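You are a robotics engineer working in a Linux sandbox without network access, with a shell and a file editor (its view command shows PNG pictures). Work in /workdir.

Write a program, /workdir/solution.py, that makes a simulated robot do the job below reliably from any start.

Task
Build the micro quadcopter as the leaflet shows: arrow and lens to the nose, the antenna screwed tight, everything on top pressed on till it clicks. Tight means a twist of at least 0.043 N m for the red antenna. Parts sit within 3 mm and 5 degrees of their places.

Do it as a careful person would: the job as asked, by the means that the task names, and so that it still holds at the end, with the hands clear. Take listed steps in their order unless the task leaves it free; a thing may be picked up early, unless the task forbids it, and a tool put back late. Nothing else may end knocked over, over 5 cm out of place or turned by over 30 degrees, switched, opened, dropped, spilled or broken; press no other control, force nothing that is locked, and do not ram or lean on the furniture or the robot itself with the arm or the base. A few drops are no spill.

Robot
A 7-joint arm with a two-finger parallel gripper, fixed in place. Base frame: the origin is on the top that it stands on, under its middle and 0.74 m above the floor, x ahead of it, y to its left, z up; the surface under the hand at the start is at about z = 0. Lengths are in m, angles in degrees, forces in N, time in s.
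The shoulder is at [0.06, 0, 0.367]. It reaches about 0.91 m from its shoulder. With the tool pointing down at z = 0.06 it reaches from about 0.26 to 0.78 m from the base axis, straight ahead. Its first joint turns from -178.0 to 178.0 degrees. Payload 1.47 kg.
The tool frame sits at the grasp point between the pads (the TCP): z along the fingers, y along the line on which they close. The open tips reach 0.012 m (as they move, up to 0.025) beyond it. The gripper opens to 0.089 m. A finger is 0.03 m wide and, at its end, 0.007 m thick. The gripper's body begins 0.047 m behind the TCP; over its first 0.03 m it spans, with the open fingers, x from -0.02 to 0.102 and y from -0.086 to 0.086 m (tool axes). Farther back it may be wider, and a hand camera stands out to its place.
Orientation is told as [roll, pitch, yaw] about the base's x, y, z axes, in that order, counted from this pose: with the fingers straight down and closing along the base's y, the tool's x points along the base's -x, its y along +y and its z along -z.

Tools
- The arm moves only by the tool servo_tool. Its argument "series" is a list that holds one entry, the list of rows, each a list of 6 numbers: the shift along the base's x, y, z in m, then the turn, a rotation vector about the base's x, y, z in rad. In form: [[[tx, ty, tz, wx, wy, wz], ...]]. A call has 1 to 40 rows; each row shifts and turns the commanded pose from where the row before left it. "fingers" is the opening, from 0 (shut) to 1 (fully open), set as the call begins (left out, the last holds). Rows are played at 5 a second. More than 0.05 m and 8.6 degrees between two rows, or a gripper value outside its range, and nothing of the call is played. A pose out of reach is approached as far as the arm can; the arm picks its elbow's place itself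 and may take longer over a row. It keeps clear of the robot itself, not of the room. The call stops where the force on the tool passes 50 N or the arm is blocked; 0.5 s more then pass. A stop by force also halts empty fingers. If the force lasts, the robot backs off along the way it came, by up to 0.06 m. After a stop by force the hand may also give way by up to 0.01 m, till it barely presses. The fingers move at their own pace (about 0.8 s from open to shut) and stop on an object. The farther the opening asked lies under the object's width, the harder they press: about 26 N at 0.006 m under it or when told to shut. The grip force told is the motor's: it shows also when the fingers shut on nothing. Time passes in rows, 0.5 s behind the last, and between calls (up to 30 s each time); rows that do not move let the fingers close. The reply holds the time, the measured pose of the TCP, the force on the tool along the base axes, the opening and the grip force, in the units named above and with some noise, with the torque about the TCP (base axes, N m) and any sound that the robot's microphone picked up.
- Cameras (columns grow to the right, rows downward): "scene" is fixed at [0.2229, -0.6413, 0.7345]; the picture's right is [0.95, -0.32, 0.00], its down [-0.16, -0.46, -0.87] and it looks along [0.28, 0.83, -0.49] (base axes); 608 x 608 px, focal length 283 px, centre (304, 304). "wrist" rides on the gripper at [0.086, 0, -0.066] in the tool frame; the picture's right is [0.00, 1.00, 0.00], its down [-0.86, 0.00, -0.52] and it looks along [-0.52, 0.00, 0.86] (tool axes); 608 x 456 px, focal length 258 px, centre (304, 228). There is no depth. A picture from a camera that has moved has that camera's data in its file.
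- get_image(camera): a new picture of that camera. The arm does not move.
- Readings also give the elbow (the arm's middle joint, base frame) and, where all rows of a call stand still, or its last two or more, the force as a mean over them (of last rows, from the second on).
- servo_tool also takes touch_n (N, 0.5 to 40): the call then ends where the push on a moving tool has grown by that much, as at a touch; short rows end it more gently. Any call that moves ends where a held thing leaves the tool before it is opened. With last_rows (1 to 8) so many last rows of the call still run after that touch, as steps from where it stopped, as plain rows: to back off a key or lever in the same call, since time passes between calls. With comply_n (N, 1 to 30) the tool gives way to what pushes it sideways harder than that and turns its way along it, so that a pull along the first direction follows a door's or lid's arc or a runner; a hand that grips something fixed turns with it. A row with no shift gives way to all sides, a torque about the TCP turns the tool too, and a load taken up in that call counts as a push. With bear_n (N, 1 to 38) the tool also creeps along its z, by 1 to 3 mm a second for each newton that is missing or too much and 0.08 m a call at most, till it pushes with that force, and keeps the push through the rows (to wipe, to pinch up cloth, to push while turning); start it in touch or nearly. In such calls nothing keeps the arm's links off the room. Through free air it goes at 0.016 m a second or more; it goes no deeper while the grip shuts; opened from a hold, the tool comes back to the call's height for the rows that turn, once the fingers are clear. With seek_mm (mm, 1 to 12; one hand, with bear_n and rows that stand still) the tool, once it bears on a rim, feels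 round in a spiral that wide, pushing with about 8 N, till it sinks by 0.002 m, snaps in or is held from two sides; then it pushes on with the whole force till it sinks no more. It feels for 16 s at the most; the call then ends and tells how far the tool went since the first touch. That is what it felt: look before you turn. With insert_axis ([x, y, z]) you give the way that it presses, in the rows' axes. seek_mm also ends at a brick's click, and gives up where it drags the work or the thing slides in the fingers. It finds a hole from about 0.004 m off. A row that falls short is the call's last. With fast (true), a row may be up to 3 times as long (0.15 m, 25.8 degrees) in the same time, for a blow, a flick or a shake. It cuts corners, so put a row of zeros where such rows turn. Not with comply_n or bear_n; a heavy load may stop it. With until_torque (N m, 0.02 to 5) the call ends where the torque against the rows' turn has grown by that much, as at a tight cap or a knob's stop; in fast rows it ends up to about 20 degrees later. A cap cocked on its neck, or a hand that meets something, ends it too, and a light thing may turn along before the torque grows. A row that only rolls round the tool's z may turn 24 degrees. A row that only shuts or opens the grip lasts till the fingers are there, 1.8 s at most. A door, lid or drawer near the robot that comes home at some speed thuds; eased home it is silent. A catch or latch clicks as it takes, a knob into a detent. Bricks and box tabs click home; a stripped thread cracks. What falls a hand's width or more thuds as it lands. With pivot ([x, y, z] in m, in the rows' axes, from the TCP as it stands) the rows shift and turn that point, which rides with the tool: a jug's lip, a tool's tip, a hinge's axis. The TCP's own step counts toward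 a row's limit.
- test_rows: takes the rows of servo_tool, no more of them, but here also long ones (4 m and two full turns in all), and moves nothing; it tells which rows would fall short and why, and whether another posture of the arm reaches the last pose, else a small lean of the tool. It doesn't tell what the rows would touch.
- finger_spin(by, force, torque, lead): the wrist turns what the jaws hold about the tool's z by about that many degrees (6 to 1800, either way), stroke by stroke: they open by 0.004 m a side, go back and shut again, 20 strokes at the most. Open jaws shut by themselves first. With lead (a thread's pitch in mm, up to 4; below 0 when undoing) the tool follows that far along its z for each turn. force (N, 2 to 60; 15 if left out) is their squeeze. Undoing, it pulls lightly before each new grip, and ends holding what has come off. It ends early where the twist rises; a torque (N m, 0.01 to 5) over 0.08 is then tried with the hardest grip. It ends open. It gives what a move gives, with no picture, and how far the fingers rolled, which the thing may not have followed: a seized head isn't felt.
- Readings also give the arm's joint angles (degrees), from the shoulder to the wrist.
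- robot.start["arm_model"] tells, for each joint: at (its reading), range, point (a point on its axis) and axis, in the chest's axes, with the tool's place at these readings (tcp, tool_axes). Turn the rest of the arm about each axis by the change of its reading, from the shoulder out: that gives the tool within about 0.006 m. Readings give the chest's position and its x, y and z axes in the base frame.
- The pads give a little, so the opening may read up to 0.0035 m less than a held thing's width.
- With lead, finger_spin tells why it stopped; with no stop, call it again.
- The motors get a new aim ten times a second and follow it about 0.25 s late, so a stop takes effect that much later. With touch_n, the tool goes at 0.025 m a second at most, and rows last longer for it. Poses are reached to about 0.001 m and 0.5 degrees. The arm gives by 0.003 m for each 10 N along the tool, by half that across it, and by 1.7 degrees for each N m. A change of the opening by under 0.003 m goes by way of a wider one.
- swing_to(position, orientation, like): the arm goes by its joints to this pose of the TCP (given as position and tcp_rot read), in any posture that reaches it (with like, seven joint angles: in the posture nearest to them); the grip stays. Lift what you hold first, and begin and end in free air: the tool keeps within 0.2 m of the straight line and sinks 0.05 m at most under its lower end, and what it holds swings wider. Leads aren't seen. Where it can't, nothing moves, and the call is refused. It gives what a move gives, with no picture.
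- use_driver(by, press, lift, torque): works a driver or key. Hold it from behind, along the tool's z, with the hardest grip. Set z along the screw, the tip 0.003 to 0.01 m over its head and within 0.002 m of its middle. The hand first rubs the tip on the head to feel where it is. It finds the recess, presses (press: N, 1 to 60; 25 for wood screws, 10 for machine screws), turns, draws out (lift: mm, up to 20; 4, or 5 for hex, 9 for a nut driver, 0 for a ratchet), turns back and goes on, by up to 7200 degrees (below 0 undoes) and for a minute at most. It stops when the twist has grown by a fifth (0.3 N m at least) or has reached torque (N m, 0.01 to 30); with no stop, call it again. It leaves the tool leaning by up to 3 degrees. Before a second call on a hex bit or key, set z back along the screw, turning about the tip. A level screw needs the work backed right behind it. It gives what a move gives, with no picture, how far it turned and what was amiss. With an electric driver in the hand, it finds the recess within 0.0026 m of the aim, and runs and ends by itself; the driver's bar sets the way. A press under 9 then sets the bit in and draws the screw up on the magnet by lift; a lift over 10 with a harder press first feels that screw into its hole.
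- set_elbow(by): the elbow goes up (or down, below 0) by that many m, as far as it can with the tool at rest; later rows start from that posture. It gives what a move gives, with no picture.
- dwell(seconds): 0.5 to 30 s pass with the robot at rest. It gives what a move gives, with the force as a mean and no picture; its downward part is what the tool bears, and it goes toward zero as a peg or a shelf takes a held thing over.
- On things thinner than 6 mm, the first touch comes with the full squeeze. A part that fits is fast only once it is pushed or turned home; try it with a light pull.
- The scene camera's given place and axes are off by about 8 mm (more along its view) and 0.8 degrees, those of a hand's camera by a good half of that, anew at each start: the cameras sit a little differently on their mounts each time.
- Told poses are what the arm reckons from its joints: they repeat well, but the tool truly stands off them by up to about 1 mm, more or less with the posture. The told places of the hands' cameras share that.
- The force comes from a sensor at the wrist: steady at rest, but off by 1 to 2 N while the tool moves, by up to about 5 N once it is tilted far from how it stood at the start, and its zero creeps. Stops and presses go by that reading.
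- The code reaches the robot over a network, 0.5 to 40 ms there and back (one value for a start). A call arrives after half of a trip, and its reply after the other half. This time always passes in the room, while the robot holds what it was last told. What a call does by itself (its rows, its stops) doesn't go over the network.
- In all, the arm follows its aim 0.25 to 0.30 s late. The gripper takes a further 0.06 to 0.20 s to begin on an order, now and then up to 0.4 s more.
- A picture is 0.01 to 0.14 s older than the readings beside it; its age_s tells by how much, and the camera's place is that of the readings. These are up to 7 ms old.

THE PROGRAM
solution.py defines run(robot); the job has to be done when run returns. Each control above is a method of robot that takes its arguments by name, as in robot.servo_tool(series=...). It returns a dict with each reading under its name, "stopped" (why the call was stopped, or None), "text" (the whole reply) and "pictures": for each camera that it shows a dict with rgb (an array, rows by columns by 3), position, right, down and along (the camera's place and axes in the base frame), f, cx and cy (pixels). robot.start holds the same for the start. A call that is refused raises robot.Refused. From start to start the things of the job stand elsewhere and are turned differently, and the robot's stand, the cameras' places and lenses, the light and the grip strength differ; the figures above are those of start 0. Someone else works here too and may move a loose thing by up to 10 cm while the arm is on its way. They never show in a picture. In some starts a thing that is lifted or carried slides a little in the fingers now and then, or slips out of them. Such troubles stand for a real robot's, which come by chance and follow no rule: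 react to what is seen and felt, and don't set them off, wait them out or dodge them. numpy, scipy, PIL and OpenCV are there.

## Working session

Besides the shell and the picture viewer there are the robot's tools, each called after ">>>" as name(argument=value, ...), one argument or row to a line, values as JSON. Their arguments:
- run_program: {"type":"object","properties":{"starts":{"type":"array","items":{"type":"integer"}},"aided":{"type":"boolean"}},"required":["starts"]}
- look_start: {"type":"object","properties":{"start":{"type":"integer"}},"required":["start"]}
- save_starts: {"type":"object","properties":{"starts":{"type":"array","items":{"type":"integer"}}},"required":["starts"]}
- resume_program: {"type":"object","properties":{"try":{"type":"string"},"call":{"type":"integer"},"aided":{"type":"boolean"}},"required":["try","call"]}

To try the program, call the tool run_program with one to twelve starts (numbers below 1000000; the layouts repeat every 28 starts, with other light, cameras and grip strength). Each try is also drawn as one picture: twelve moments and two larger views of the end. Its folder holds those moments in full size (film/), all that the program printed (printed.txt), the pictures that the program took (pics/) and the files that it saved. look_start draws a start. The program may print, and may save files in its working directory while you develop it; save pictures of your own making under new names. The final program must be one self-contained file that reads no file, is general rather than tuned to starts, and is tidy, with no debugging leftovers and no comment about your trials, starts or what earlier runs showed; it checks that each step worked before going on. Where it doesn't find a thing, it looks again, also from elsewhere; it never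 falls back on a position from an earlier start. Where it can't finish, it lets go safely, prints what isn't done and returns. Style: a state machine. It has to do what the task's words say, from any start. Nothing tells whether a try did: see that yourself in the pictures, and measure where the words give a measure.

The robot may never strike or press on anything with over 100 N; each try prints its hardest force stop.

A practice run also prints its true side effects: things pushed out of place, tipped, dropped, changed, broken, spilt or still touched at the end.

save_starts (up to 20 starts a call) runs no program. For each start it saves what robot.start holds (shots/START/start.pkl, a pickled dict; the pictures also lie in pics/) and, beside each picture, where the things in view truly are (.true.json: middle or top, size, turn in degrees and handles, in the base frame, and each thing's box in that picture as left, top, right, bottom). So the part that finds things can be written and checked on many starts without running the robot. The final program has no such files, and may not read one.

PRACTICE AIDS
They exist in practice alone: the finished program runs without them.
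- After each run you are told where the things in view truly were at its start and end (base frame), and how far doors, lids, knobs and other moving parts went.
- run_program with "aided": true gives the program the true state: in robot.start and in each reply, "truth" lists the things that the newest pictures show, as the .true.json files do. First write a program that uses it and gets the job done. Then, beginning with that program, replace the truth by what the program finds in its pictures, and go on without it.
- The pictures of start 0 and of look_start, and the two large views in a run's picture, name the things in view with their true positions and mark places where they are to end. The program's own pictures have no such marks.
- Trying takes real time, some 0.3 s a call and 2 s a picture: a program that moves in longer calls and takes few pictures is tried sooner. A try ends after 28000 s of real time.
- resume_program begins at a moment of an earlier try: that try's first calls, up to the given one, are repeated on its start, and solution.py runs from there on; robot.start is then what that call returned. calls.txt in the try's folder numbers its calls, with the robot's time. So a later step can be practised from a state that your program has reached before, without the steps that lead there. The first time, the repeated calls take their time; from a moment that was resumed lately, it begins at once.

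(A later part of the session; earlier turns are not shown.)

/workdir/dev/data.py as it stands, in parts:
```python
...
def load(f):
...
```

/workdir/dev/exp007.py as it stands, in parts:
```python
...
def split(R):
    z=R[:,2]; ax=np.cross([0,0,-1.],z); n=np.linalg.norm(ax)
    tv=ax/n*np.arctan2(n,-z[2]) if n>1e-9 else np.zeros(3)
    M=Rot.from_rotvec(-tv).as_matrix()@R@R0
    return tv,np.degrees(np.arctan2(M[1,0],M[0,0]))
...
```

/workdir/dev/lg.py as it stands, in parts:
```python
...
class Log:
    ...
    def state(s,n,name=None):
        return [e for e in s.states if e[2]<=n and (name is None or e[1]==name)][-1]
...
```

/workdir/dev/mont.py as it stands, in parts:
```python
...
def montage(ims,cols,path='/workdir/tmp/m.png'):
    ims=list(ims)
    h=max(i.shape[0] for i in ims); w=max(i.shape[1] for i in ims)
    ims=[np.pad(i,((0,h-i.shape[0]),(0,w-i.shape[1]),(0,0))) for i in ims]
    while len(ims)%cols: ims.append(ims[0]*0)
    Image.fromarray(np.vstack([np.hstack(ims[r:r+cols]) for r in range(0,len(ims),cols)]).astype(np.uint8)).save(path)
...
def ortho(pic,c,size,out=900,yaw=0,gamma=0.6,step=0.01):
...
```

```bash
cd /workdir && cat dev/off.py dev/mont.py | head -80; python - <<'E'
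import glob,re
for run in ('158','168'):
    d=f'runs/061_start{run}'
    pics=sorted(glob.glob(d+'/pics/*_wrist.png'))[1:]
    calls=[l.split() for l in open(d+'/calls.txt') if 'get_image' in l]
    print(len(pics),len(calls))
    import json
    for p,c in list(zip(pics,calls))[55:105]:
        j=json.load(open(p[:-4]+'.json'))
        print(run,p[-13:-10],c[0],c[1],j['position'],j['along'])
E
```

```text
import sys,time; sys.path.insert(0,'/workdir/dev')
from prog import *; from data import *; from mont import montage
np.set_printoptions(precision=2,suppress=True,linewidth=160)
def tool_of(r): return pose(Rotation.from_euler('xyz',r['tcp_rot'],degrees=True).as_matrix(),r['position'])@FINGERS_DOWN
def cam_of(p): return pose(Rotation.from_matrix(np.array([p['right'],p['down'],p['along']]).T).as_matrix(),p['position'])
def told_mount(start): return inverse(tool_of(start))@cam_of(start['pictures']['wrist'])
def mkview(r,p,told,mount,gains=1):
    return View(p,pose(cam_of(p)[:3,:3]@told[:3,:3].T,r['position']),r['grip_width'],mount,gains)
def overlay(sight,shape,T,out=300,size=None,gamma=.75):
    v=sight.view; o,_,local=sight.features(shape,T[None],True); uv=v.pixels(transform(local,o[...,:3]))[0]
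    c=(uv.min(0)+uv.max(0))/2; w=size or max((uv.max(0)-uv.min(0)).max()*1.3,50); s=out/w
    A=np.array([[s,0,out/2-s*(c[0]-.5)],[0,s,out/2-s*(c[1]-.5)]])
    im=cv2.warpAffine(v.rgb,A,(out,out),flags=cv2.INTER_CUBIC); im=(255*np.clip(im/255.,0,1)**gamma).astype(np.uint8)
    for p in (uv-c)*s+out/2: cv2.circle(im,(int(round(p[0])),int(round(p[1]))),1,(255,0,255),-1)
    return im[::-1,::-1].copy()
def text(im,s): cv2.putText(im,s,(3,14),0,.45,(255,255,255)); return im
import numpy as np, cv2
from PIL import Image
def montage(ims,cols,path='/workdir/tmp/m.png'):
    ims=list(ims)
    h=max(i.shape[0] for i in ims); w=max(i.shape[1] for i in ims)
    ims=[np.pad(i,((0,h-i.shape[0]),(0,w-i.shape[1]),(0,0))) for i in ims]
    while len(ims)%cols: ims.append(ims[0]*0)
    Image.fromarray(np.vstack([np.hstack(ims[r:r+cols]) for r in range(0,len(ims),cols)]).astype(np.uint8)).save(path)
def proj(pic,X):
    d=np.asarray(X)-pic['position']; z=d@pic['along']
    return np.stack([pic['cx']+pic['f']*(d@pic['right'])/z,pic['cy']+pic['f']*(d@pic['down'])/z],-1)
def crop(im,uv,w,out=450,flip=False,gamma=1):
    s=out/w; M=np.array([[s,0,out/2-s*uv[0]],[0,s,out/2-s*uv[1]]])
    r=cv2.warpAffine(np.ascontiguousarray(im),M,(out,out),flags=cv2.INTER_CUBIC)
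    if gamma!=1: r=(255*(r/255.)**gamma).astype(np.uint8)
    return r[::-1,::-1] if flip else r
def ortho(pic,c,size,out=900,yaw=0,gamma=0.6,step=0.01):
    g=(np.arange(out)-out/2)*size/out; X,Y=np.meshgrid(g,-g); a=np.radians(yaw)
    P=np.stack([c[0]+X*np.cos(a)-Y*np.sin(a),c[1]+X*np.sin(a)+Y*np.cos(a),X*0+c[2]],-1)
    uv=(proj(pic,P)-0.5).astype(np.float32)
    im=cv2.remap(np.ascontiguousarray(pic['rgb']),uv[...,0],uv[...,1],cv2.INTER_CUBIC)
    im=(255*(im/255.)**gamma).astype(np.uint8)
    n=int(size/2/step)
    for i in range(-n,n+1):
        for j in range(-n,n+1):
            cv2.drawMarker(im,(int(out/2+i*step/size*out),int(out/2+j*step/size*out)),(0,255,255) if i and j else (255,0,255),cv2.MARKER_CROSS,7)
    return im
125 125
158 268 236 323.4 [0.8026, 0.2941, 0.1458] [-0.3555, -0.0314, -0.9342]
158 271 239 328.9 [0.6534, 0.0543, 0.1525] [0.326, 0.5614, -0.7607]
158 280 247 340.6 [0.74, 0.1652, 0.1558] [-0.3635, -0.3619, -0.8584]
158 283 250 344.9 [0.7041, 0.0066, 0.1558] [-0.1343, 0.5, -0.8556]
158 288 255 350.7 [0.7483, 0.0475, 0.1395] [-0.4455, 0.2574, -0.8575]
158 294 260 355.9 [0.7475, 0.0471, 0.1382] [-0.4467, 0.2577, -0.8568]
158 297 263 360.5 [0.3759, 0.1948, 0.1732] [0.0037, 0.5151, -0.8571]
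158 309 274 377.9 [0.3769, 0.3674, 0.2059] [-0.0043, -0.5154, -0.8569]
158 312 277 379.9 [0.2463, 0.3397, 0.1902] [-0.0046, -0.5153, -0.8571]
158 315 280 384.2 [0.3317, 0.202, 0.1901] [-0.445, 0.2591, -0.8573]
158 319 284 390.5 [0.2948, 0.3194, 0.1925] [-0.2749, -0.4362, -0.8568]
158 325 289 395.5 [0.29, 0.3224, 0.192] [-0.2488, -0.458, -0.8534]
158 328 292 397.8 [0.437, 0.3887, 0.1951] [-0.3682, -0.3693, -0.8532]
158 346 307 524.0 [0.4085, 0.2469, 0.2202] [-0.1916, 0.4786, -0.8568]
158 349 310 528.5 [0.2725, 0.3682, 0.1716] [-0.4479, -0.2599, -0.8554]
158 352 313 532.7 [0.1101, 0.3639, 0.172] [0.4489, -0.2553, -0.8563]
158 355 316 536.9 [0.1898, 0.4132, 0.172] [-0.0015, -0.5178, -0.8555]
158 358 319 544.8 [0.1957, 0.2265, 0.1713] [-0.003, 0.518, -0.8554]
158 363 323 554.7 [0.2262, 0.3986, 0.1532] [-0.2053, -0.4763, -0.8551]
158 368 328 560.9 [0.2265, 0.398, 0.1537] [-0.2063, -0.4747, -0.8556]
158 371 331 567.3 [0.2421, 0.2156, 0.1626] [0.5086, 0.1309, -0.851]
158 378 338 577.8 [0.2415, 0.2158, 0.1721] [0.5019, 0.1331, -0.8546]
158 381 341 581.2 [0.2088, 0.2226, 0.1646] [0.1224, -0.5392, -0.8332]
158 385 344 588.4 [0.3258, 0.0808, 0.1603] [-0.5043, 0.2712, -0.8199]
158 388 347 594.0 [0.3515, 0.2047, 0.127] [-0.6558, -0.4163, -0.6298]
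158 391 350 601.4 [0.2365, 0.0797, 0.1874] [0.0006, 0.2577, -0.9663]
158 395 354 612.1 [0.3213, 0.1412, 0.1542] [-0.4878, 0.0042, -0.873]
158 400 359 617.8 [0.3209, 0.142, 0.1548] [-0.4837, 0.0012, -0.8752]
158 404 362 623.3 [0.4198, 0.3512, 0.1488] [-0.6276, -0.1984, -0.7529]
158 410 368 633.0 [0.4197, 0.3509, 0.1555] [-0.6337, -0.1953, -0.7486]
158 413 371 635.5 [0.14, 0.4821, 0.1704] [-0.2551, -0.4505, -0.8555]
158 416 374 639.9 [0.0024, 0.3972, 0.1708] [0.5191, -0.0036, -0.8547]
158 419 377 648.8 [0.1448, 0.32, 0.1712] [-0.2601, 0.4473, -0.8557]
158 422 380 653.7 [0.1891, 0.4023, 0.1711] [-0.5152, -0.0002, -0.857]
158 427 384 661.7 [0.1084, 0.486, 0.1541] [-0.0682, -0.5137, -0.8553]
158 432 389 667.7 [0.1096, 0.486, 0.1535] [-0.0775, -0.516, -0.8531]
158 435 392 672.0 [0.5093, 0.2615, 0.166] [-0.4949, -0.1364, -0.8581]
158 442 399 682.4 [0.5107, 0.2629, 0.1725] [-0.5024, -0.1357, -0.8539]
158 445 402 684.8 [0.4344, 0.1794, 0.1723] [-0.5024, -0.1354, -0.854]
158 448 405 689.2 [0.2769, 0.2169, 0.1721] [0.3644, -0.3665, -0.8561]
158 452 408 697.9 [0.3249, 0.0606, 0.1717] [0.1353, 0.4997, -0.8555]
158 455 411 702.5 [0.414, 0.0873, 0.1721] [-0.3648, 0.3687, -0.855]
158 459 415 710.8 [0.4308, 0.2003, 0.1371] [-0.5695, -0.3262, -0.7545]
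158 464 420 716.8 [0.4314, 0.2006, 0.1373] [-0.5738, -0.3209, -0.7534]
158 467 423 720.4 [0.4954, 0.394, 0.1475] [-0.4569, -0.4771, -0.7508]
158 475 431 731.9 [0.495, 0.3936, 0.1544] [-0.4644, -0.4769, -0.7463]
158 478 434 734.5 [0.659, 0.3768, 0.1666] [-0.4517, -0.261, -0.8532]
158 482 437 738.8 [0.4957, 0.3714, 0.1669] [0.45, -0.2595, -0.8545]
158 486 441 745.1 [0.6438, 0.3862, 0.1533] [-0.3831, -0.3453, -0.8567]
158 491 446 750.3 [0.6425, 0.3863, 0.1523] [-0.3808, -0.3473, -0.857]
119 119
168 281 246 468.5 [0.116, 0.4707, 0.1702] [0.0038, -0.5174, -0.8557]
168 285 249 472.8 [0.1932, 0.329, 0.1698] [-0.4481, 0.2585, -0.8558]
168 289 253 486.0 [0.032, 0.3344, 0.1701] [0.4463, 0.2572, -0.8571]
168 293 257 492.0 [0.0346, 0.4264, 0.1698] [0.4501, -0.258, -0.8549]
168 298 261 499.6 [0.1185, 0.4633, 0.1535] [-0.0337, -0.5174, -0.8551]
168 303 266 505.4 [0.1186, 0.4627, 0.1544] [-0.0319, -0.5173, -0.8552]
168 306 269 510.1 [0.4002, 0.2786, 0.1646] [-0.4519, 0.2618, -0.8528]
168 312 275 519.7 [0.3987, 0.2788, 0.1719] [-0.4521, 0.2609, -0.853]
168 315 278 522.5 [0.28, 0.1239, 0.165] [-0.555, 0.136, -0.8206]
168 319 281 529.8 [0.139, 0.2405, 0.1657] [0.2541, -0.4853, -0.8367]
168 323 285 536.9 [0.2803, 0.2521, 0.13] [-0.5344, -0.5694, -0.6247]
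168 327 289 546.1 [0.1266, 0.1763, 0.1867] [0.2962, -0.1142, -0.9483]
168 336 297 564.1 [0.3012, 0.1478, 0.0996] [-0.8786, 0.0481, -0.4751]
168 341 302 570.3 [0.3003, 0.1479, 0.1] [-0.874, 0.0506, -0.4833]
168 344 305 574.8 [0.506, 0.1572, 0.1116] [-0.616, 0.6189, -0.4873]
168 350 311 584.6 [0.505, 0.1569, 0.1186] [-0.6153, 0.6158, -0.4921]
168 353 314 588.3 [0.5151, 0.1285, 0.1696] [-0.5025, 0.1375, -0.8536]
168 357 317 592.6 [0.4033, 0.2468, 0.1697] [0.1375, -0.4961, -0.8573]
168 360 320 597.5 [0.5482, 0.2784, 0.1713] [-0.2594, -0.4454, -0.8569]
168 363 323 601.8 [0.5423, 0.1158, 0.1706] [-0.2614, 0.4494, -0.8542]
168 366 326 605.9 [0.5917, 0.1951, 0.1706] [-0.5193, -0.0007, -0.8545]
168 369 329 613.9 [0.4046, 0.2011, 0.1705] [0.519, 0.0021, -0.8548]
168 374 333 624.4 [0.5735, 0.2397, 0.1548] [-0.4529, -0.2359, -0.8598]
168 380 339 631.1 [0.5731, 0.2395, 0.1548] [-0.4504, -0.2435, -0.859]
168 383 342 637.1 [0.3357, 0.3205, 0.1656] [0.5178, 0.0107, -0.8555]
168 386 345 638.9 [0.3365, 0.3218, 0.1589] [0.511, 0.0055, -0.8597]
168 395 354 650.7 [0.3378, 0.3215, 0.1669] [0.5116, 0.0013, -0.8592]
168 399 357 655.6 [0.7185, 0.3947, 0.1668] [0.0185, -0.2984, -0.9543]
168 402 360 660.8 [0.7175, 0.2352, 0.1402] [0.0065, 0.5807, -0.8141]
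168 407 365 668.1 [0.7857, 0.3416, 0.1475] [-0.3672, -0.0123, -0.9301]
168 412 370 673.1 [0.7849, 0.3414, 0.1481] [-0.3616, -0.0089, -0.9323]
168 415 373 677.0 [0.3934, 0.2377, 0.1782] [-0.3588, 0.0002, -0.9334]
168 424 382 686.1 [0.3922, 0.2374, 0.199] [-0.3526, 0.0038, -0.9358]
168 427 385 689.6 [0.7244, 0.3857, 0.1643] [-0.5211, 0.0002, -0.8535]
168 431 388 694.0 [0.5678, 0.4512, 0.1684] [0.3861, -0.323, -0.864]
168 435 392 701.2 [0.7117, 0.3588, 0.1532] [-0.4811, 0.1871, -0.8565]
168 440 397 706.3 [0.7115, 0.3583, 0.1515] [-0.4823, 0.1857, -0.8561]
168 446 403 714.0 [0.4865, 0.3625, 0.2436] [-0.4985, -0.1382, -0.8558]
168 449 406 718.1 [0.2637, 0.428, 0.2433] [0.367, -0.3646, -0.8558]
168 452 409 721.7 [0.4027, 0.3748, 0.1854] [-0.1362, -0.4979, -0.8565]
168 455 412 725.8 [0.441, 0.2091, 0.1859] [-0.3644, 0.3665, -0.8561]
168 458 415 730.4 [0.4359, 0.0807, 0.148] [-0.4999, 0.1348, -0.8556]
168 462 418 734.7 [0.326, 0.1989, 0.1476] [0.1326, -0.5024, -0.8545]
168 466 422 742.0 [0.4331, 0.0558, 0.1184] [-0.5663, 0.3374, -0.752]
168 471 427 747.0 [0.4323, 0.0557, 0.1181] [-0.5661, 0.337, -0.7523]
168 474 430 749.9 [0.4252, 0.3217, 0.1488] [-0.6628, 0.0127, -0.7488]
168 482 438 757.8 [0.4256, 0.3218, 0.1707] [-0.6632, 0.0059, -0.7484]
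168 485 441 761.5 [0.4569, 0.3305, 0.1652] [-0.2607, 0.4457, -0.8563]
168 488 444 767.7 [0.3378, 0.4791, 0.2308] [0.339, -0.263, -0.9033]
168 493 448 776.9 [0.4229, 0.3311, 0.1659] [-0.0208, 0.3761, -0.9263]
```

```bash
cd /workdir && export OMP_NUM_THREADS=1 OPENBLAS_NUM_THREADS=1 && python - <<'E'
import sys; sys.path.insert(0,'dev')
from mont import *
import json
def load(run,n):
    d=f'runs/061_start{run}/pics/{n}_wrist'
    j={k:np.array(v) for k,v in json.load(open(d+'.json')).items()}; j['rgb']=np.array(Image.open(d+'.png').convert('RGB')); return j
ims=[]
for n,c in [(413,(.096,.399,.02)),(416,(.096,.399,.02)),(419,(.096,.399,.02)),(422,(.096,.399,.02)),(427,(.096,.399,.02)),(432,(.096,.399,.04)),(435,(.425,.238,.07)),(442,(.425,.238,.04))]:
    p=load(158,n); ims.append(ortho(p,c,.1,320,step=1))
for n,c in [(281,(.115,.376,.02)),(285,(.115,.376,.02)),(289,(.115,.376,.02)),(293,(.115,.376,.02)),(298,(.115,.376,.02)),(303,(.115,.376,.04)),(306,(.325,.238,.07)),(312,(.325,.238,.04))]:
    p=load(168,n); ims.append(ortho(p,c,.1,320,step=1))
montage(ims,4)
E
```

```text
(no output)
```

View /workdir/tmp/m.png

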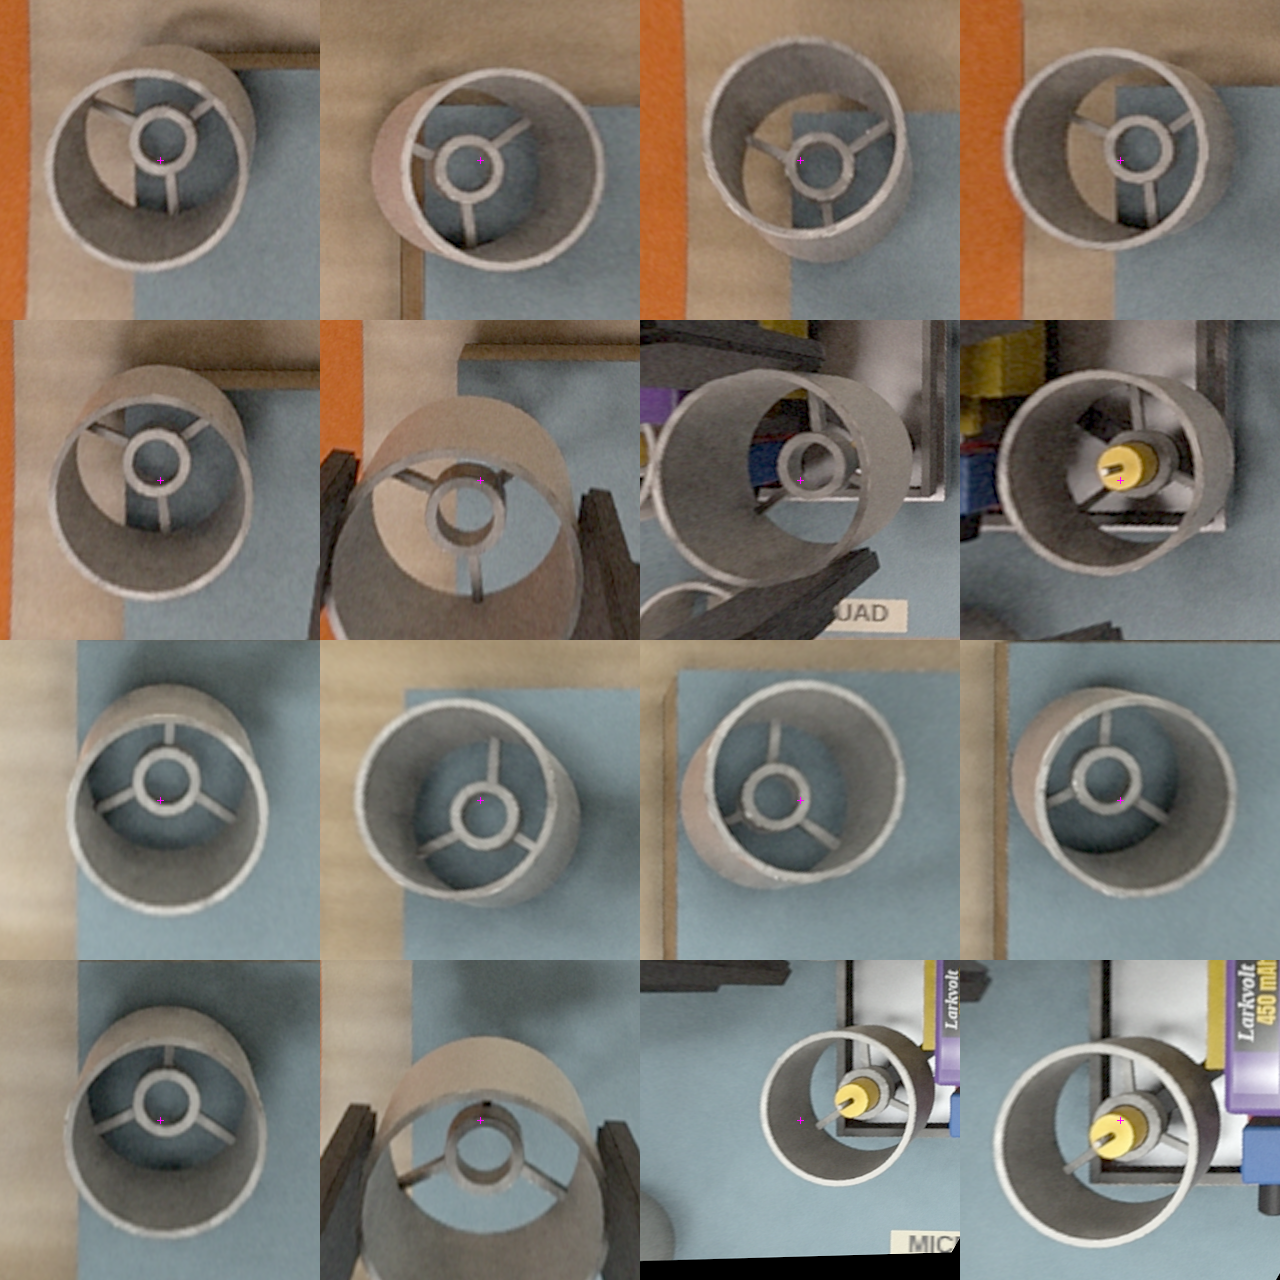

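```bash
cd /workdir && cat dev/trace.py dev/lg.py; ls runs | tail -50 | tr '\n' ' '; ls runs/059_start148; sed -n 95,312p src/a_geometry.py
```

```text
# ---- development trace
import pickle, time, traceback
RESUME = None
MOST_TRIES = 12
class _Proxy:
    def __init__(s, robot, out, n=0):
        s._r, s._out, s.n, s.start, s.Refused, s.clock = robot, out, n, robot.start, robot.Refused, 0
    def __getattr__(s, name):
        f = getattr(s._r, name)
        def call(**kw):
            s.n += 1
            try:
                r = f(**kw)
            except s._r.Refused as e:
                s._out(f'  #{s.n} {name} REFUSED {e}'); raise
            s.clock = r.get('clock', s.clock)
            if name == 'test_rows':
                if r.get('would fall short'): s._out(f"  #{s.n} test_rows {str(r.get('would fall short'))[:200]}")
            elif name == 'get_image':
                s._out(f'  #{s.n} image' + (f" HEARD {r['heard']}" if r.get('heard') else ''))
            else:
                rows = len(kw['series'][0]) if 'series' in kw else ''
                opts = {k: (round(v, 3) if isinstance(v, float) else v) for k, v in kw.items() if k not in ('series', 'position', 'orientation', 'like')}
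                s._out(f"  #{s.n} t={s.clock} {name} {rows} {opts} p={r['position']} rot={r['tcp_rot']} F={r['force']} w={r['grip_width']} g={r['finger_force']} j={[round(a) for a in r['joint angles']]}"
                       + (f" STOP {r['stopped']}" if r.get('stopped') else '') + (f" HEARD {r['heard']}" if r.get('heard') else ''))
            return r
        return call
def _fmt(p):
    return f"({p[0,3]*1e3:.1f},{p[1,3]*1e3:.1f},{p[2,3]*1e3:.1f}) tilt {angle_between(p[:3,2],Z):.1f} yaw {np.degrees(np.arctan2(p[1,0],p[0,0])):.1f}"
def _snap(b):
    r = b.room; it = lambda i: (i.kind.name, i.pose.copy(), i.score, i.near, i.trouble)
    return dict(mount=b.arm.mount, told=b.arm.told_mount, gains=b.arm.gains, tool=b.arm.tool, opening=b.arm.opening, hold=b.hold, failed=list(b.failed), tries=b.tries, surveys=b.surveys,
                plan=b.plan and dict(b.plan.__dict__), snaps=(b.snaps, b.arm.snaps, list(b.arm.pops), b.tight, b.lost_catches), joints=b.arm.reading['joint angles'], steps=[leaflet_steps().index(s) for s in b.steps],
                room=r and dict(frame=r.frame, jig=r.jig, leaflet=r.leaflet, built=[it(i) for i in r.built], loose=[it(i) for i in r.loose], dismissed=[it(i) for i in r.dismissed]),
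                item=r.loose.index(b.item) if r and b.item in r.loose else None)
def _restore(b, s):
    ALL = leaflet_steps(); kinds = {st.kind.name: st.kind for st in ALL}; it = lambda t: Item(kinds[t[0]], *t[1:])
    b.arm.mount, b.arm.told_mount, b.arm.gains = s['mount'], s['told'], s['gains']
    b.hold, b.failed, b.tries, b.surveys = s['hold'], s['failed'], s['tries'], s['surveys']
    if 'snaps' in s:
        b.snaps, b.arm.snaps, b.arm.pops, b.tight, b.lost_catches = s['snaps']; b.steps = [ALL[i] for i in s['steps']]
    b.plan = s['plan'] and Grip(**{'held': s['plan']['tool'], 'lift': s['plan']['way'], **s['plan']})
    if s['room']:
        q = s['room']; b.room = r = Room(q['frame']); r.jig, r.leaflet = q['jig'], q['leaflet']
        if isinstance(q['built'], int):
            r.built = [Item(st.kind, r.frame @ st.seat) for st in ALL[:q['built']]]; b.steps = ALL[q['built']:]
            b.snaps = b.arm.snaps = sum(i.kind.joint is Joint.CATCH for i in r.built)
        else:
            r.built = [it(t) for t in q['built']]
        r.loose, r.dismissed = [it(t) for t in q['loose']], [it(t) for t in q['dismissed']]
        b.item = None if s['item'] is None else r.loose[s['item']]
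def run(robot):
    tf, lf = open('trace.txt', 'w'), open('log.pkl', 'wb')
    def out(s): tf.write(s + '\n'); tf.flush()
    def log(*a): pickle.dump(a, lf); lf.flush()
    px = _Proxy(robot, out, RESUME[1] if RESUME else 0)
    if RESUME:
        px.start = {**RESUME[3], **{k: v for k, v in robot.start.items() if k not in ('pictures', 'arm_model')}}
        px.start['pictures'] = RESUME[3]['pictures']
    start0 = RESUME[3] if RESUME else {k: ({c: {a: b for a, b in p.items() if a != 'rgb'} for c, p in v.items()} if k == 'pictures' else v) for k, v in robot.start.items()}
    log('start', start0)
    if RESUME:
        now, px.start = px.start, start0
    b = Builder(px)
    if RESUME:
        b.arm.reading = now; b.arm.aim = b.arm.tool; _restore(b, RESUME[2])
    def wrap(cls, name, before=None, after=None):
        f = getattr(cls, name)
        def g(*a, **k):
            t = time.process_time()
            if before: before(*a, **k)
            try:
                r = f(*a, **k)
            except Setback as e:
                out(f'  !! {name}: {e}'); raise
            if after: after(r, time.process_time() - t, *a, **k)
            return r
        setattr(cls, name, g)
    for st in State:
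        n = st.name.lower()
        def before(s, n=n):
            out(f"== {n} #{px.n} t={px.clock} tries={s.tries} built={len(s.room.built) if s.room else 0} " + (f'{s.item.kind.name} {_fmt(s.item.pose)} score {s.item.score:.2f}' if s.item else ''))
            log('state', n, px.n, _snap(s))
        wrap(Builder, n, before)
    wrap(Builder, 'straighten', before=lambda s: out(f"  !! straighten {s.arm.reading['joint angles']} vs {s.arm.kinematics.solve(s.arm.tool[None])[0][0].round()}"))
    wrap(Builder, 'push', after=lambda r, t, s, seat, most: out(f'  pressed clicked={s.clicked} height {s.height_over(seat)*1e3:.1f}'))
    wrap(Arm, 'look', after=lambda v, t, s: log('view', px.n, v.tool, v.opening, v.mount, s.gains, v.focal, v.centre))
    seen = []
    def discovered(r, t, s, v):
        new = [i for i in s.room.loose if i not in seen]; seen.extend(new)
        if new or t > .1: out(f'  discover {t:.1f}s missing {len(s.steps) - len(s.room.loose)} frame {_fmt(s.room.frame)}' + ''.join(f'\n     {i.kind.name} {_fmt(i.pose)} {i.score:.2f}' for i in new))
    wrap(Builder, 'discover', after=discovered)
    wrap(Room, 'follow_frame', after=lambda r, t, s, v: out(f'  follow_frame {t:.1f}s {_fmt(s.frame)}'))
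    wrap(Builder, 'measure_hold', after=lambda r, t, s, v: (out(f'  hold moved {r[0]*1e3:.2f} turned {r[1]:.1f} score {agreement(s.item.kind.shape,[Sight(v,in_hand=True,frame=v.tool)],s.hold[None],True)[0]:.2f} part {_fmt(s.arm.tool@s.hold)}'), log('hold', px.n, s.item.kind.name, s.hold)))
    wrap(Builder, 'measure_frame', after=lambda r, t, s, v: out(f'  frame {_fmt(s.room.frame)}'))
    wrap(Planner, 'grip_for', after=lambda r, t, s, *a: out(f'  grip_for {t:.1f}s ' + (f'direct={r.direct} w={r.width*1e3:.1f} open={r.opening*1e3:.1f} lean={lean(s.handled.pose@r.tool):.0f} slant={lean(r.tool):.0f} heading={heading(s.handled.pose@r.tool):.0f} at={(origin(r.tool)*1e3).round(1)}' if r else 'None')))
    wrap(Room, 'confirm', after=lambda r, t, s, item, *a: out(f'  confirm {r} {_fmt(item.pose)}'))
    def seat_fit(r, t, s, item, views, clicked):
        sights = [Sight(view, hiding=s.bodies(but=item)) for view in views]
        fitted, score = polish(item.kind.shape, sights, item.pose, (.0005, .0005, .003, .02, .02, .05), (4, 3, 2, 1.5))
        out(f'  on_seat {r} clicked={clicked} score {score:.2f} off {_fmt(inverse(item.pose)@fitted)}')
    wrap(Room, 'on_seat', after=seat_fit)
    try:
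        if RESUME:
            first = State[RESUME[0].upper()]
            state = first
            while state is not State.FINISH and b.tries <= MOST_TRIES:
                try:
                    state = getattr(b, state.name.lower())()
                except (Setback, b.robot.Refused) as trouble:
                    print(f'{state.name}: {trouble}')
                    state = b.recover(trouble)
                if len(RESUME) > 4 and len(b.room.built) >= RESUME[4]: break
            b.finish()
        else:
            b.run()
    except Exception:
        out(traceback.format_exc()); raise
    finally:
        print(f'clock {px.clock} calls {px.n} cpu {time.process_time():.0f} rss {__import__("resource").getrusage(0).ru_maxrss//1024}')
import sys,time,pickle,glob,re; sys.path.insert(0,'/workdir/dev')
import importlib, prog
from prog import *
from mont import montage
from off import overlay, text
from PIL import Image
exec(open('/workdir/dev/trace.py').read())
np.set_printoptions(precision=2,suppress=True,linewidth=160)
class Fake:
    Refused=type('Refused',(Exception,),{})
    def __init__(s,start): s.start=start
    def test_rows(s,**k): return {}
class Log:
    def __init__(s,name):
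        s.dir=sorted(glob.glob(f'/workdir/runs/{name}'))[0]; s.e=[]
        with open(s.dir+'/log.pkl','rb') as f:
            while True:
                try: s.e.append(pickle.load(f))
                except EOFError: break
        s.start=s.e[0][1]
        s.v={e[1]:e for e in s.e if e[0]=='view'}
        s.states=[e for e in s.e if e[0]=='state']
        fs=sorted(glob.glob(s.dir+'/pics/*_wrist.png'),key=lambda f:int(f.split('/')[-1].split('_')[0]))
        s.files=dict(zip(list(s.v)[::-1],fs[::-1]))
    def rgb(s,n): return np.array(Image.open(s.files[n]).convert('RGB'))
    def view(s,n,mount=None):
        _,n,tool,op,m,gains,f,c=s.v[n]
        return View(dict(f=f,cx=c[0],cy=c[1],rgb=s.rgb(n)),tool,op,m if mount is None else mount,gains)
    def views(s,a,b,mount=None): return [s.view(n,mount) for n in s.v if a<=n<=b]
    def state(s,n,name=None):
        return [e for e in s.states if e[2]<=n and (name is None or e[1]==name)][-1]
    def builder(s,n,name=None):
        e=s.state(n,name); b=Builder(Fake(s.start)); _restore(b,e[3]); T=e[3]['tool']
        b.arm.reading=dict(s.start,position=origin(T),tcp_rot=Rotation.from_matrix((T@FINGERS_DOWN)[:3,:3]).as_euler('xyz',degrees=True),grip_width=e[3]['opening'])
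        return b
fmt=_fmt
def whole(v,bodies=(),scale=1,gamma=.75,label=None):
    im=cv2.resize((255*np.clip(v.rgb/255.,0,1)**gamma).astype(np.uint8),None,fx=scale,fy=scale,interpolation=cv2.INTER_CUBIC)
    for shape,T in bodies:
        o,_,local=Sight(v).features(shape,T[None],True); P=transform(local,o[...,:3])[0]
        for p in v.pixels(P[P[:,2]>.02])*scale: cv2.circle(im,(int(p[0]),int(p[1])),0,(255,0,255),-1)
    im=im[::-1,::-1].copy()
    return text(im,label) if label else im
def zoom(v,point,size=.12,out=400,bodies=(),gamma=.75,label=None):
    loc=transform(inverse(v.camera),np.array(point)[None])[0]; c=v.pixels(loc); w=size*v.focal/max(loc[2],.05); s=out/w
    A=np.array([[s,0,out/2-s*(c[0]-.5)],[0,s,out/2-s*(c[1]-.5)]])
    im=cv2.warpAffine(v.rgb,A,(out,out),flags=cv2.INTER_CUBIC); im=(255*np.clip(im/255.,0,1)**gamma).astype(np.uint8)
    for shape,T in bodies:
        o,_,local=Sight(v).features(shape,T[None],True); P=transform(local,o[...,:3])[0]
        for p in (v.pixels(P[P[:,2]>.02])-c)*s+out/2: cv2.circle(im,(int(round(p[0])),int(round(p[1]))),1,(255,0,255),-1)
    im=im[::-1,::-1].copy()
    return text(im,label) if label else im
def flat(v,T,cx,cy,size,z=0,out=600,step=.01,gamma=.75):
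    g=(np.arange(out)-out/2+.5)*size/out; Xg,Yg=np.meshgrid(g+cx,cy-g)
    P=transform(T,np.stack([Xg,Yg,Xg*0+z],-1)); im=v.sample(v.project(P),method=cv2.INTER_CUBIC)
    im=(255*np.clip(im/255.,0,1)**gamma).astype(np.uint8).copy()
    for x in np.arange(np.ceil((cx-size/2)/step),np.floor((cx+size/2)/step)+1)*step:
        for y in np.arange(np.ceil((cy-size/2)/step),np.floor((cy+size/2)/step)+1)*step:
            cv2.drawMarker(im,(int((x-cx)/size*out+out/2),int((cy-y)/size*out+out/2)),(255,0,255) if round(x/step)%5 or round(y/step)%5 else (0,255,0),cv2.MARKER_CROSS,3)
    return im
055_start125 055_start126 055_start127 055_start128 055_start129 055_start130 055_start131 055_start133 055_start145 055_start146 055_start147 056_start132 056_start134 056_start135 056_start136 056_start137 056_start138 056_start139 056_start140 056_start141 056_start142 056_start143 056_start144 057_start132 058_start132 059_start148 059_start149 059_start150 059_start151 059_start152 059_start153 059_start154 059_start155 059_start156 059_start157 059_start165 059_start193 060_start157 061_start158 061_start159 061_start160 061_start161 061_start162 061_start163 061_start164 061_start166 061_start167 061_start168 061_start169 061_start170 calls.txt
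film
film.png
log.pkl
pics
printed.txt
solution.py
trace.txt
    ring, around = np.sqrt(1 - height ** 2), k * np.pi * (3 - np.sqrt(5))
    return np.c_[ring * np.cos(around), ring * np.sin(around), height]


def grid(*axes):
    return np.stack(np.meshgrid(*axes, indexing='ij'), -1).reshape(-1, len(axes))


def ramp(value, low, high):
    return np.clip((value - low) / (high - low), 0, 1)


def box_distance(points, low, high):
    """Signed distance from points to an axis-parallel box."""
    beyond = np.maximum(np.asarray(low) - points, points - np.asarray(high))
    return norm(np.maximum(beyond, 0), axis=-1) + np.minimum(beyond.max(-1), 0)


# ----------------------------------------------------------------------------------------- colours

CHROMA = {'yellow': (.54, .54), 'orange': (.69, .24), 'red': (.69, 0), 'purple': (0, -.35),
          'blue': (-.36, -.29), 'green': (-.44, .34), 'circuit': (-.13, .19), 'white': (.05, .04),
          'board': (-.14, 0), 'wood': (.29, .19)}
COLOURS = [*CHROMA, 'black', 'label', 'shaded']   # the last is white that takes a tint from around it
NOTHING = -1


@lru_cache
def colour_table():
    """For each colour and each coarse RGB value, how far that value is of this colour (0 to 1)."""
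    rgb = grid(*[np.arange(2, 256, 4, dtype=np.float32)] * 3)
    red, green, blue = rgb.T
    level = rgb.max(1)
    chroma = np.c_[red - (green + blue) / 2, .866 * (green - blue)] / (level[:, None] + 10)
    table = []
    for name, own in CHROMA.items():
        share = np.ones(len(rgb))
        for rival, other in CHROMA.items():
            if rival != name and (name, rival) not in (('green', 'circuit'), ('blue', 'board')):
                way = np.subtract(own, other)
                share = np.minimum(share, (chroma - other) @ way / (way @ way))
        if name == 'blue':
            share = np.minimum(share, -chroma[:, 1] / .26)
        table.append(ramp(share, .1, .7) * (ramp(level, 35, 65) if name == 'white' else 1))
    warmth, cast = chroma[:, 0], abs(chroma[:, 1] - .04 - chroma[:, 0] / 2)
    shaded = ramp(warmth, -.1, -.03) * ramp(warmth, .28, .2) * ramp(cast, .14, .07) * ramp(level, 22, 38)
    return np.array(table + [ramp(level, 85, 50), ramp(chroma[:, 1], -.13, -.04), shaded], np.float32)


def likeness(rgb, colour):
    index = np.clip(rgb, 0, 255).astype(np.int32) >> 2
    return colour_table()[colour, (index[..., 0] << 12) + (index[..., 1] << 6) + index[..., 2]]


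# ------------------------------------------------------------------------------------------ solids

def prism(outline, z0, z1):
    return np.array([(x, y, z) for z in (z0, z1) for x, y in outline], float)


def box(x0, x1, y0, y1, z0, z1):
    return prism([(x0, y0), (x1, y0), (x1, y1), (x0, y1)], z0, z1)


def circle(radius, sides):
    around = np.arange(sides) * 2 * np.pi / sides
    return np.c_[np.cos(around), np.sin(around)] * radius * 2 / (1 + np.cos(np.pi / sides))


def lathe(profile, at=(0, 0), sides=16):
    return np.array([(x, y, z) for radius, z in profile for x, y in circle(radius, sides) + at])


def cylinder(radius, z0, z1, at=(0, 0), sides=16):
    return lathe([(radius, z0), (radius, z1)], at, sides)


def tube(inner, outer, z0, z1, sides):
    a, b = circle(inner, sides), circle(outer, sides)
    return [prism([a[k - 1], a[k], b[k - 1], b[k]], z0, z1) for k in range(sides)]


def plate(half_x, half_y, corner, z0, z1):
    centres = grid([corner - half_x, half_x - corner], [corner - half_y, half_y - corner])
    return prism([c + p for c in centres for p in circle(corner, 12)], z0, z1)


def bevelled(half_x, half_y, height, bevel):
    return np.vstack([box(i - half_x, half_x - i, j - half_y, half_y - j, k, height - k)
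                      for i, j, k in bevel * (1 - np.eye(3))])


def mirrored(solid, axis=X):
    return [solid, solid * (1 - 2 * axis)]


def painted(colour, *solids):
    return [(colour, solid) for solid in solids]


class Shape:
    """A body made of coloured convex solids, each given by its corners in mm."""
    SIGHTS = directions(150)
    SKETCH = 64

    def __init__(self, solids):
        self.colours = np.array([COLOURS.index(colour) for colour, _ in solids] + [NOTHING])
        self.hulls = [ConvexHull(corners * MM) for _, corners in solids]
        self.corners = np.vstack([hull.points[hull.vertices] for hull in self.hulls])
        self.middle = (self.corners.min(0) + self.corners.max(0)) / 2
        self.radius = norm(self.corners - self.middle, axis=1).max()
        faces = [hull.equations[np.unique(hull.equations.round(6), axis=0, return_index=True)[1]]
                 for hull in self.hulls]
        self.planes = np.vstack(faces).astype(np.float32)
        self.first_plane = np.cumsum([0] + [len(f) for f in faces[:-1]])
        self.sketches = {}

    def distance(self, points):
        """A lower bound of each point's distance from the body, below zero inside it."""
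        heights = self.planes[:, :3] @ points.T.astype(np.float32) + self.planes[:, 3:]
        return np.maximum.reduceat(heights, self.first_plane).min(0)

    def cast(self, eye, rays):
        """The solid that each ray meets first (-1 for none), and after how many ray lengths."""
        slope = rays.astype(np.float32) @ self.planes[:, :3].T
        height = (self.planes[:, :3] @ eye + self.planes[:, 3]).astype(np.float32)
        reach = -height / np.where(slope == 0, 1e-12, slope)
        enter = np.maximum.reduceat(np.where(slope < 0, reach, -1), self.first_plane, axis=1)
        leave = np.minimum.reduceat(np.where(slope < 0, np.inf, reach), self.first_plane, axis=1)
        enter = np.where((enter < leave) & (enter > 0), enter, np.inf)
        depth = enter.min(1)
        return np.where(np.isfinite(depth), enter.argmin(1), -1), depth

    @cached_property
    def edges(self):
        """Points along all edges, shuffled: place, direction, both face normals and the solid."""
        rows, chance = [], np.random.default_rng(0)
        for index, hull in enumerate(self.hulls):
            face, corner = np.nonzero(hull.neighbors > np.arange(len(hull.simplices))[:, None])
            a, b = (hull.points[hull.simplices[face, (corner + k) % 3]] for k in (1, 2))
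            left, right = hull.equations[face, :3], hull.equations[hull.neighbors[face, corner], :3]
            count = (norm(b - a, axis=1) / MM + chance.random(len(a))).astype(int)
            count[((left * right).sum(1) > .9999) | (self.colours[index] == COLOURS.index('label'))] = 0
            k = np.repeat(np.arange(len(a)), count)
            along = (np.arange(len(k)) - (np.cumsum(count) - count)[k] + .5) / count[k]
            rows.append(np.c_[a[k] + along[:, None] * (b - a)[k], unit(b - a)[k], left[k], right[k],
                              np.full(len(k), index)])
        rows = chance.permutation(np.vstack(rows))
        return (*np.split(rows[:, :12], 4, axis=1), rows[:, 12].astype(int))

    @cached_property
    def surface(self):
        """Points on the outer faces, shuffled: place, normal and the solid."""
        rows, chance = [], np.random.default_rng(0)
        for index, hull in enumerate(self.hulls):
            a, b, c = np.swapaxes(hull.points[hull.simplices], 0, 1)
            area = norm(np.cross(b - a, c - a), axis=1)
            k = chance.choice(len(a), int(hull.area / (1.5 * MM) ** 2) + 1, p=area / area.sum())
            u, v = np.sort(chance.random((2, len(k), 1)), axis=0)
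            rows.append(np.c_[a[k] * u + b[k] * (v - u) + c[k] * (1 - v), hull.equations[k, :3],
                              np.full(len(k), index)])
        rows = chance.permutation(np.vstack(rows))
        rows = rows[self.distance(rows[:, :3] + rows[:, 3:6] * .05 * MM) > 0]
        return rows[:, :3], rows[:, 3:6], rows[:, 6].astype(int)

    @cached_property
    def cloud(self):
        """Points that cover the body about 2.5 mm apart, to test it against other bodies."""
        points = np.vstack([self.corners, self.edges[0], self.surface[0]])
        return points[np.unique((points / (2.5 * MM)).round(), axis=0, return_index=True)[1]]

    def patch(self, colour):
        place, _, solid = self.surface
        return place[self.colours[solid] == COLOURS.index(colour)]

    def balanced(self, solids, count):
        """Picks among points on the given solids so that small patches of colour are not lost."""
        colours = self.colours[solids]
        rank = np.zeros(len(colours))
        for colour in np.unique(colours):
            total = (colours == colour).sum()
            rank[colours == colour] = np.arange(total) / np.sqrt(total)
        return np.argsort(rank)[:count]

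    def outline(self, eye, count):
        """Edges seen from eye. A row: place, normal across the sight, colours inside and outside."""
        place, direction, left, right, solid = self.edges
        rays = place - eye
        facing = ((left * rays).sum(1) < 0).astype(int) + ((right * rays).sum(1) < 0)
        crease = (facing == 2) & ((left * right).sum(1) < .3)
        k = np.nonzero(((facing == 1) | crease) & (abs((direction * unit(rays)).sum(1)) < .95))[0]
        k = k[self.balanced(solid[k], 3 * count)]
        normal = unit(np.cross(direction[k], rays[k]))
        normal *= np.where((normal * (left[k] + right[k])).sum(1) < 0, -1, 1)[:, None]
        probes = rays[k] + np.multiply.outer([-.15 * MM, -.7 * MM, .7 * MM], normal)
        hit, depth = (a.reshape(3, -1) for a in self.cast(eye, probes.reshape(-1, 3)))
        inside, outside = self.colours[solid[k]], self.colours[hit[2]]
        stepped = (depth[2] - 1) * norm(rays[k], axis=1) > 3 * MM
        shown = np.where(crease[k], hit[2] == solid[k], (inside != outside) | stepped)
        shown &= (hit[0] == solid[k]) & (self.colours[hit[1]] == inside)
        return np.c_[place[k], normal, inside, outside][shown][:count]

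    def patches(self, eye, count):
        """Surface seen from eye. A row: place and colour."""
        place, normal, solid = self.surface
        k = np.nonzero((normal * unit(eye - place)).sum(1) > np.modf(place.sum(1) * 1e5)[0] ** 2)[0]
        k = k[self.balanced(solid[k], 2 * count)]
        k = k[self.cast(eye, place[k] - eye)[0] == solid[k]][:count]
        return np.c_[place[k], self.colours[solid[k]]]

    def sketch(self, eyes):
        """Outlines and patches for many eyes at once, from the nearest of a fixed set of sights."""
        nearest = ((eyes - self.middle) @ self.SIGHTS.T).argmax(1)
        for k in set(nearest) - set(self.sketches):
            eye = self.middle + .18 * self.SIGHTS[k]
            self.sketches[k] = [np.resize(rows, (self.SKETCH, rows.shape[1])).astype(np.float32)
                                for rows in (self.outline(eye, self.SKETCH), self.patches(eye, self.SKETCH))]
        return [np.array(rows) for rows in zip(*[self.sketches[k] for k in nearest])]
```

```bash
cd /workdir && export OMP_NUM_THREADS=1 OPENBLAS_NUM_THREADS=1 && cat > tmp/collect.py <<'E'
import sys; sys.path.insert(0,'/workdir/dev')
from lg import *
out=[]
for d in sorted(glob.glob('/workdir/runs/05[569]_start*'))+sorted(glob.glob('/workdir/runs/050_start*')):
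    name=d.split('/')[-1]
    try: L=Log(name)
    except Exception as e: print(name,e); continue
    for e in L.e:
        if e[0]=='hold' and e[2]=='duct':
            n=e[1]
            if n not in L.v: continue
            st=L.state(n-1)
            out.append(dict(run=name,n=n,state=st[1],hold=e[3],v=L.v[n],file=L.files[n]))
pickle.dump(out,open('/workdir/tmp/ductholds.pkl','wb'))
print(len(out))
E
python tmp/collect.py; grep -h -A3 "== check.*duct" runs/05[0569]_start*/trace.txt | grep on_seat | awk '{print $NF}' | sort -n | awk '{printf "%s ", $1}'
```

```text
390
-3.3 -2.9 -2.7 -2.1 -1.9 -1.9 -1.7 -1.6 -1.5 -1.4 -1.3 -1.3 -1.3 -1.3 -1.3 -1.2 -1.2 -1.2 -1.2 -1.0 -1.0 -1.0 -1.0 -1.0 -0.9 -0.8 -0.8 -0.7 -0.7 -0.6 -0.6 -0.6 -0.6 -0.6 -0.6 -0.6 -0.5 -0.5 -0.5 -0.5 -0.5 -0.5 -0.4 -0.4 -0.4 -0.4 -0.4 -0.4 -0.4 -0.4 -0.4 -0.4 -0.3 -0.3 -0.3 -0.3 -0.3 -0.3 -0.3 -0.3 -0.3 -0.2 -0.2 -0.2 -0.2 -0.2 -0.2 -0.2 -0.1 -0.1 -0.1 -0.1 -0.1 -0.1 -0.1 -0.1 -0.1 -0.1 -0.1 -0.1 -0.1 -0.1 -0.1 -0.0 -0.0 -0.0 -0.0 0.0 0.0 0.0 0.0 0.0 0.0 0.0 0.0 0.1 0.1 0.1 0.1 0.1 0.1 0.1 0.1 0.1 0.1 0.1 0.1 0.1 0.1 0.1 0.1 0.2 0.2 0.2 0.2 0.2 0.2 0.2 0.2 0.2 0.2 0.3 0.3 0.3 0.3 0.3 0.3 0.3 0.3 0.3 0.3 0.3 0.3 0.3 0.4 0.4 0.4 0.4 0.4 0.4 0.4 0.4 0.4 0.5 0.5 0.5 0.5 0.5 0.5 0.5 0.5 0.5 0.5 0.6 0.6 0.6 0.6 0.6 0.6 0.6 0.7 0.7 0.7 0.7 0.7 0.8 0.8 0.8 0.8 0.8 0.9 0.9 0.9 0.9 1.0 1.0 1.0 1.0 1.1 1.2 1.2 1.2 1.2 1.2 1.5 1.5 1.7 2.0 2.6 
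```

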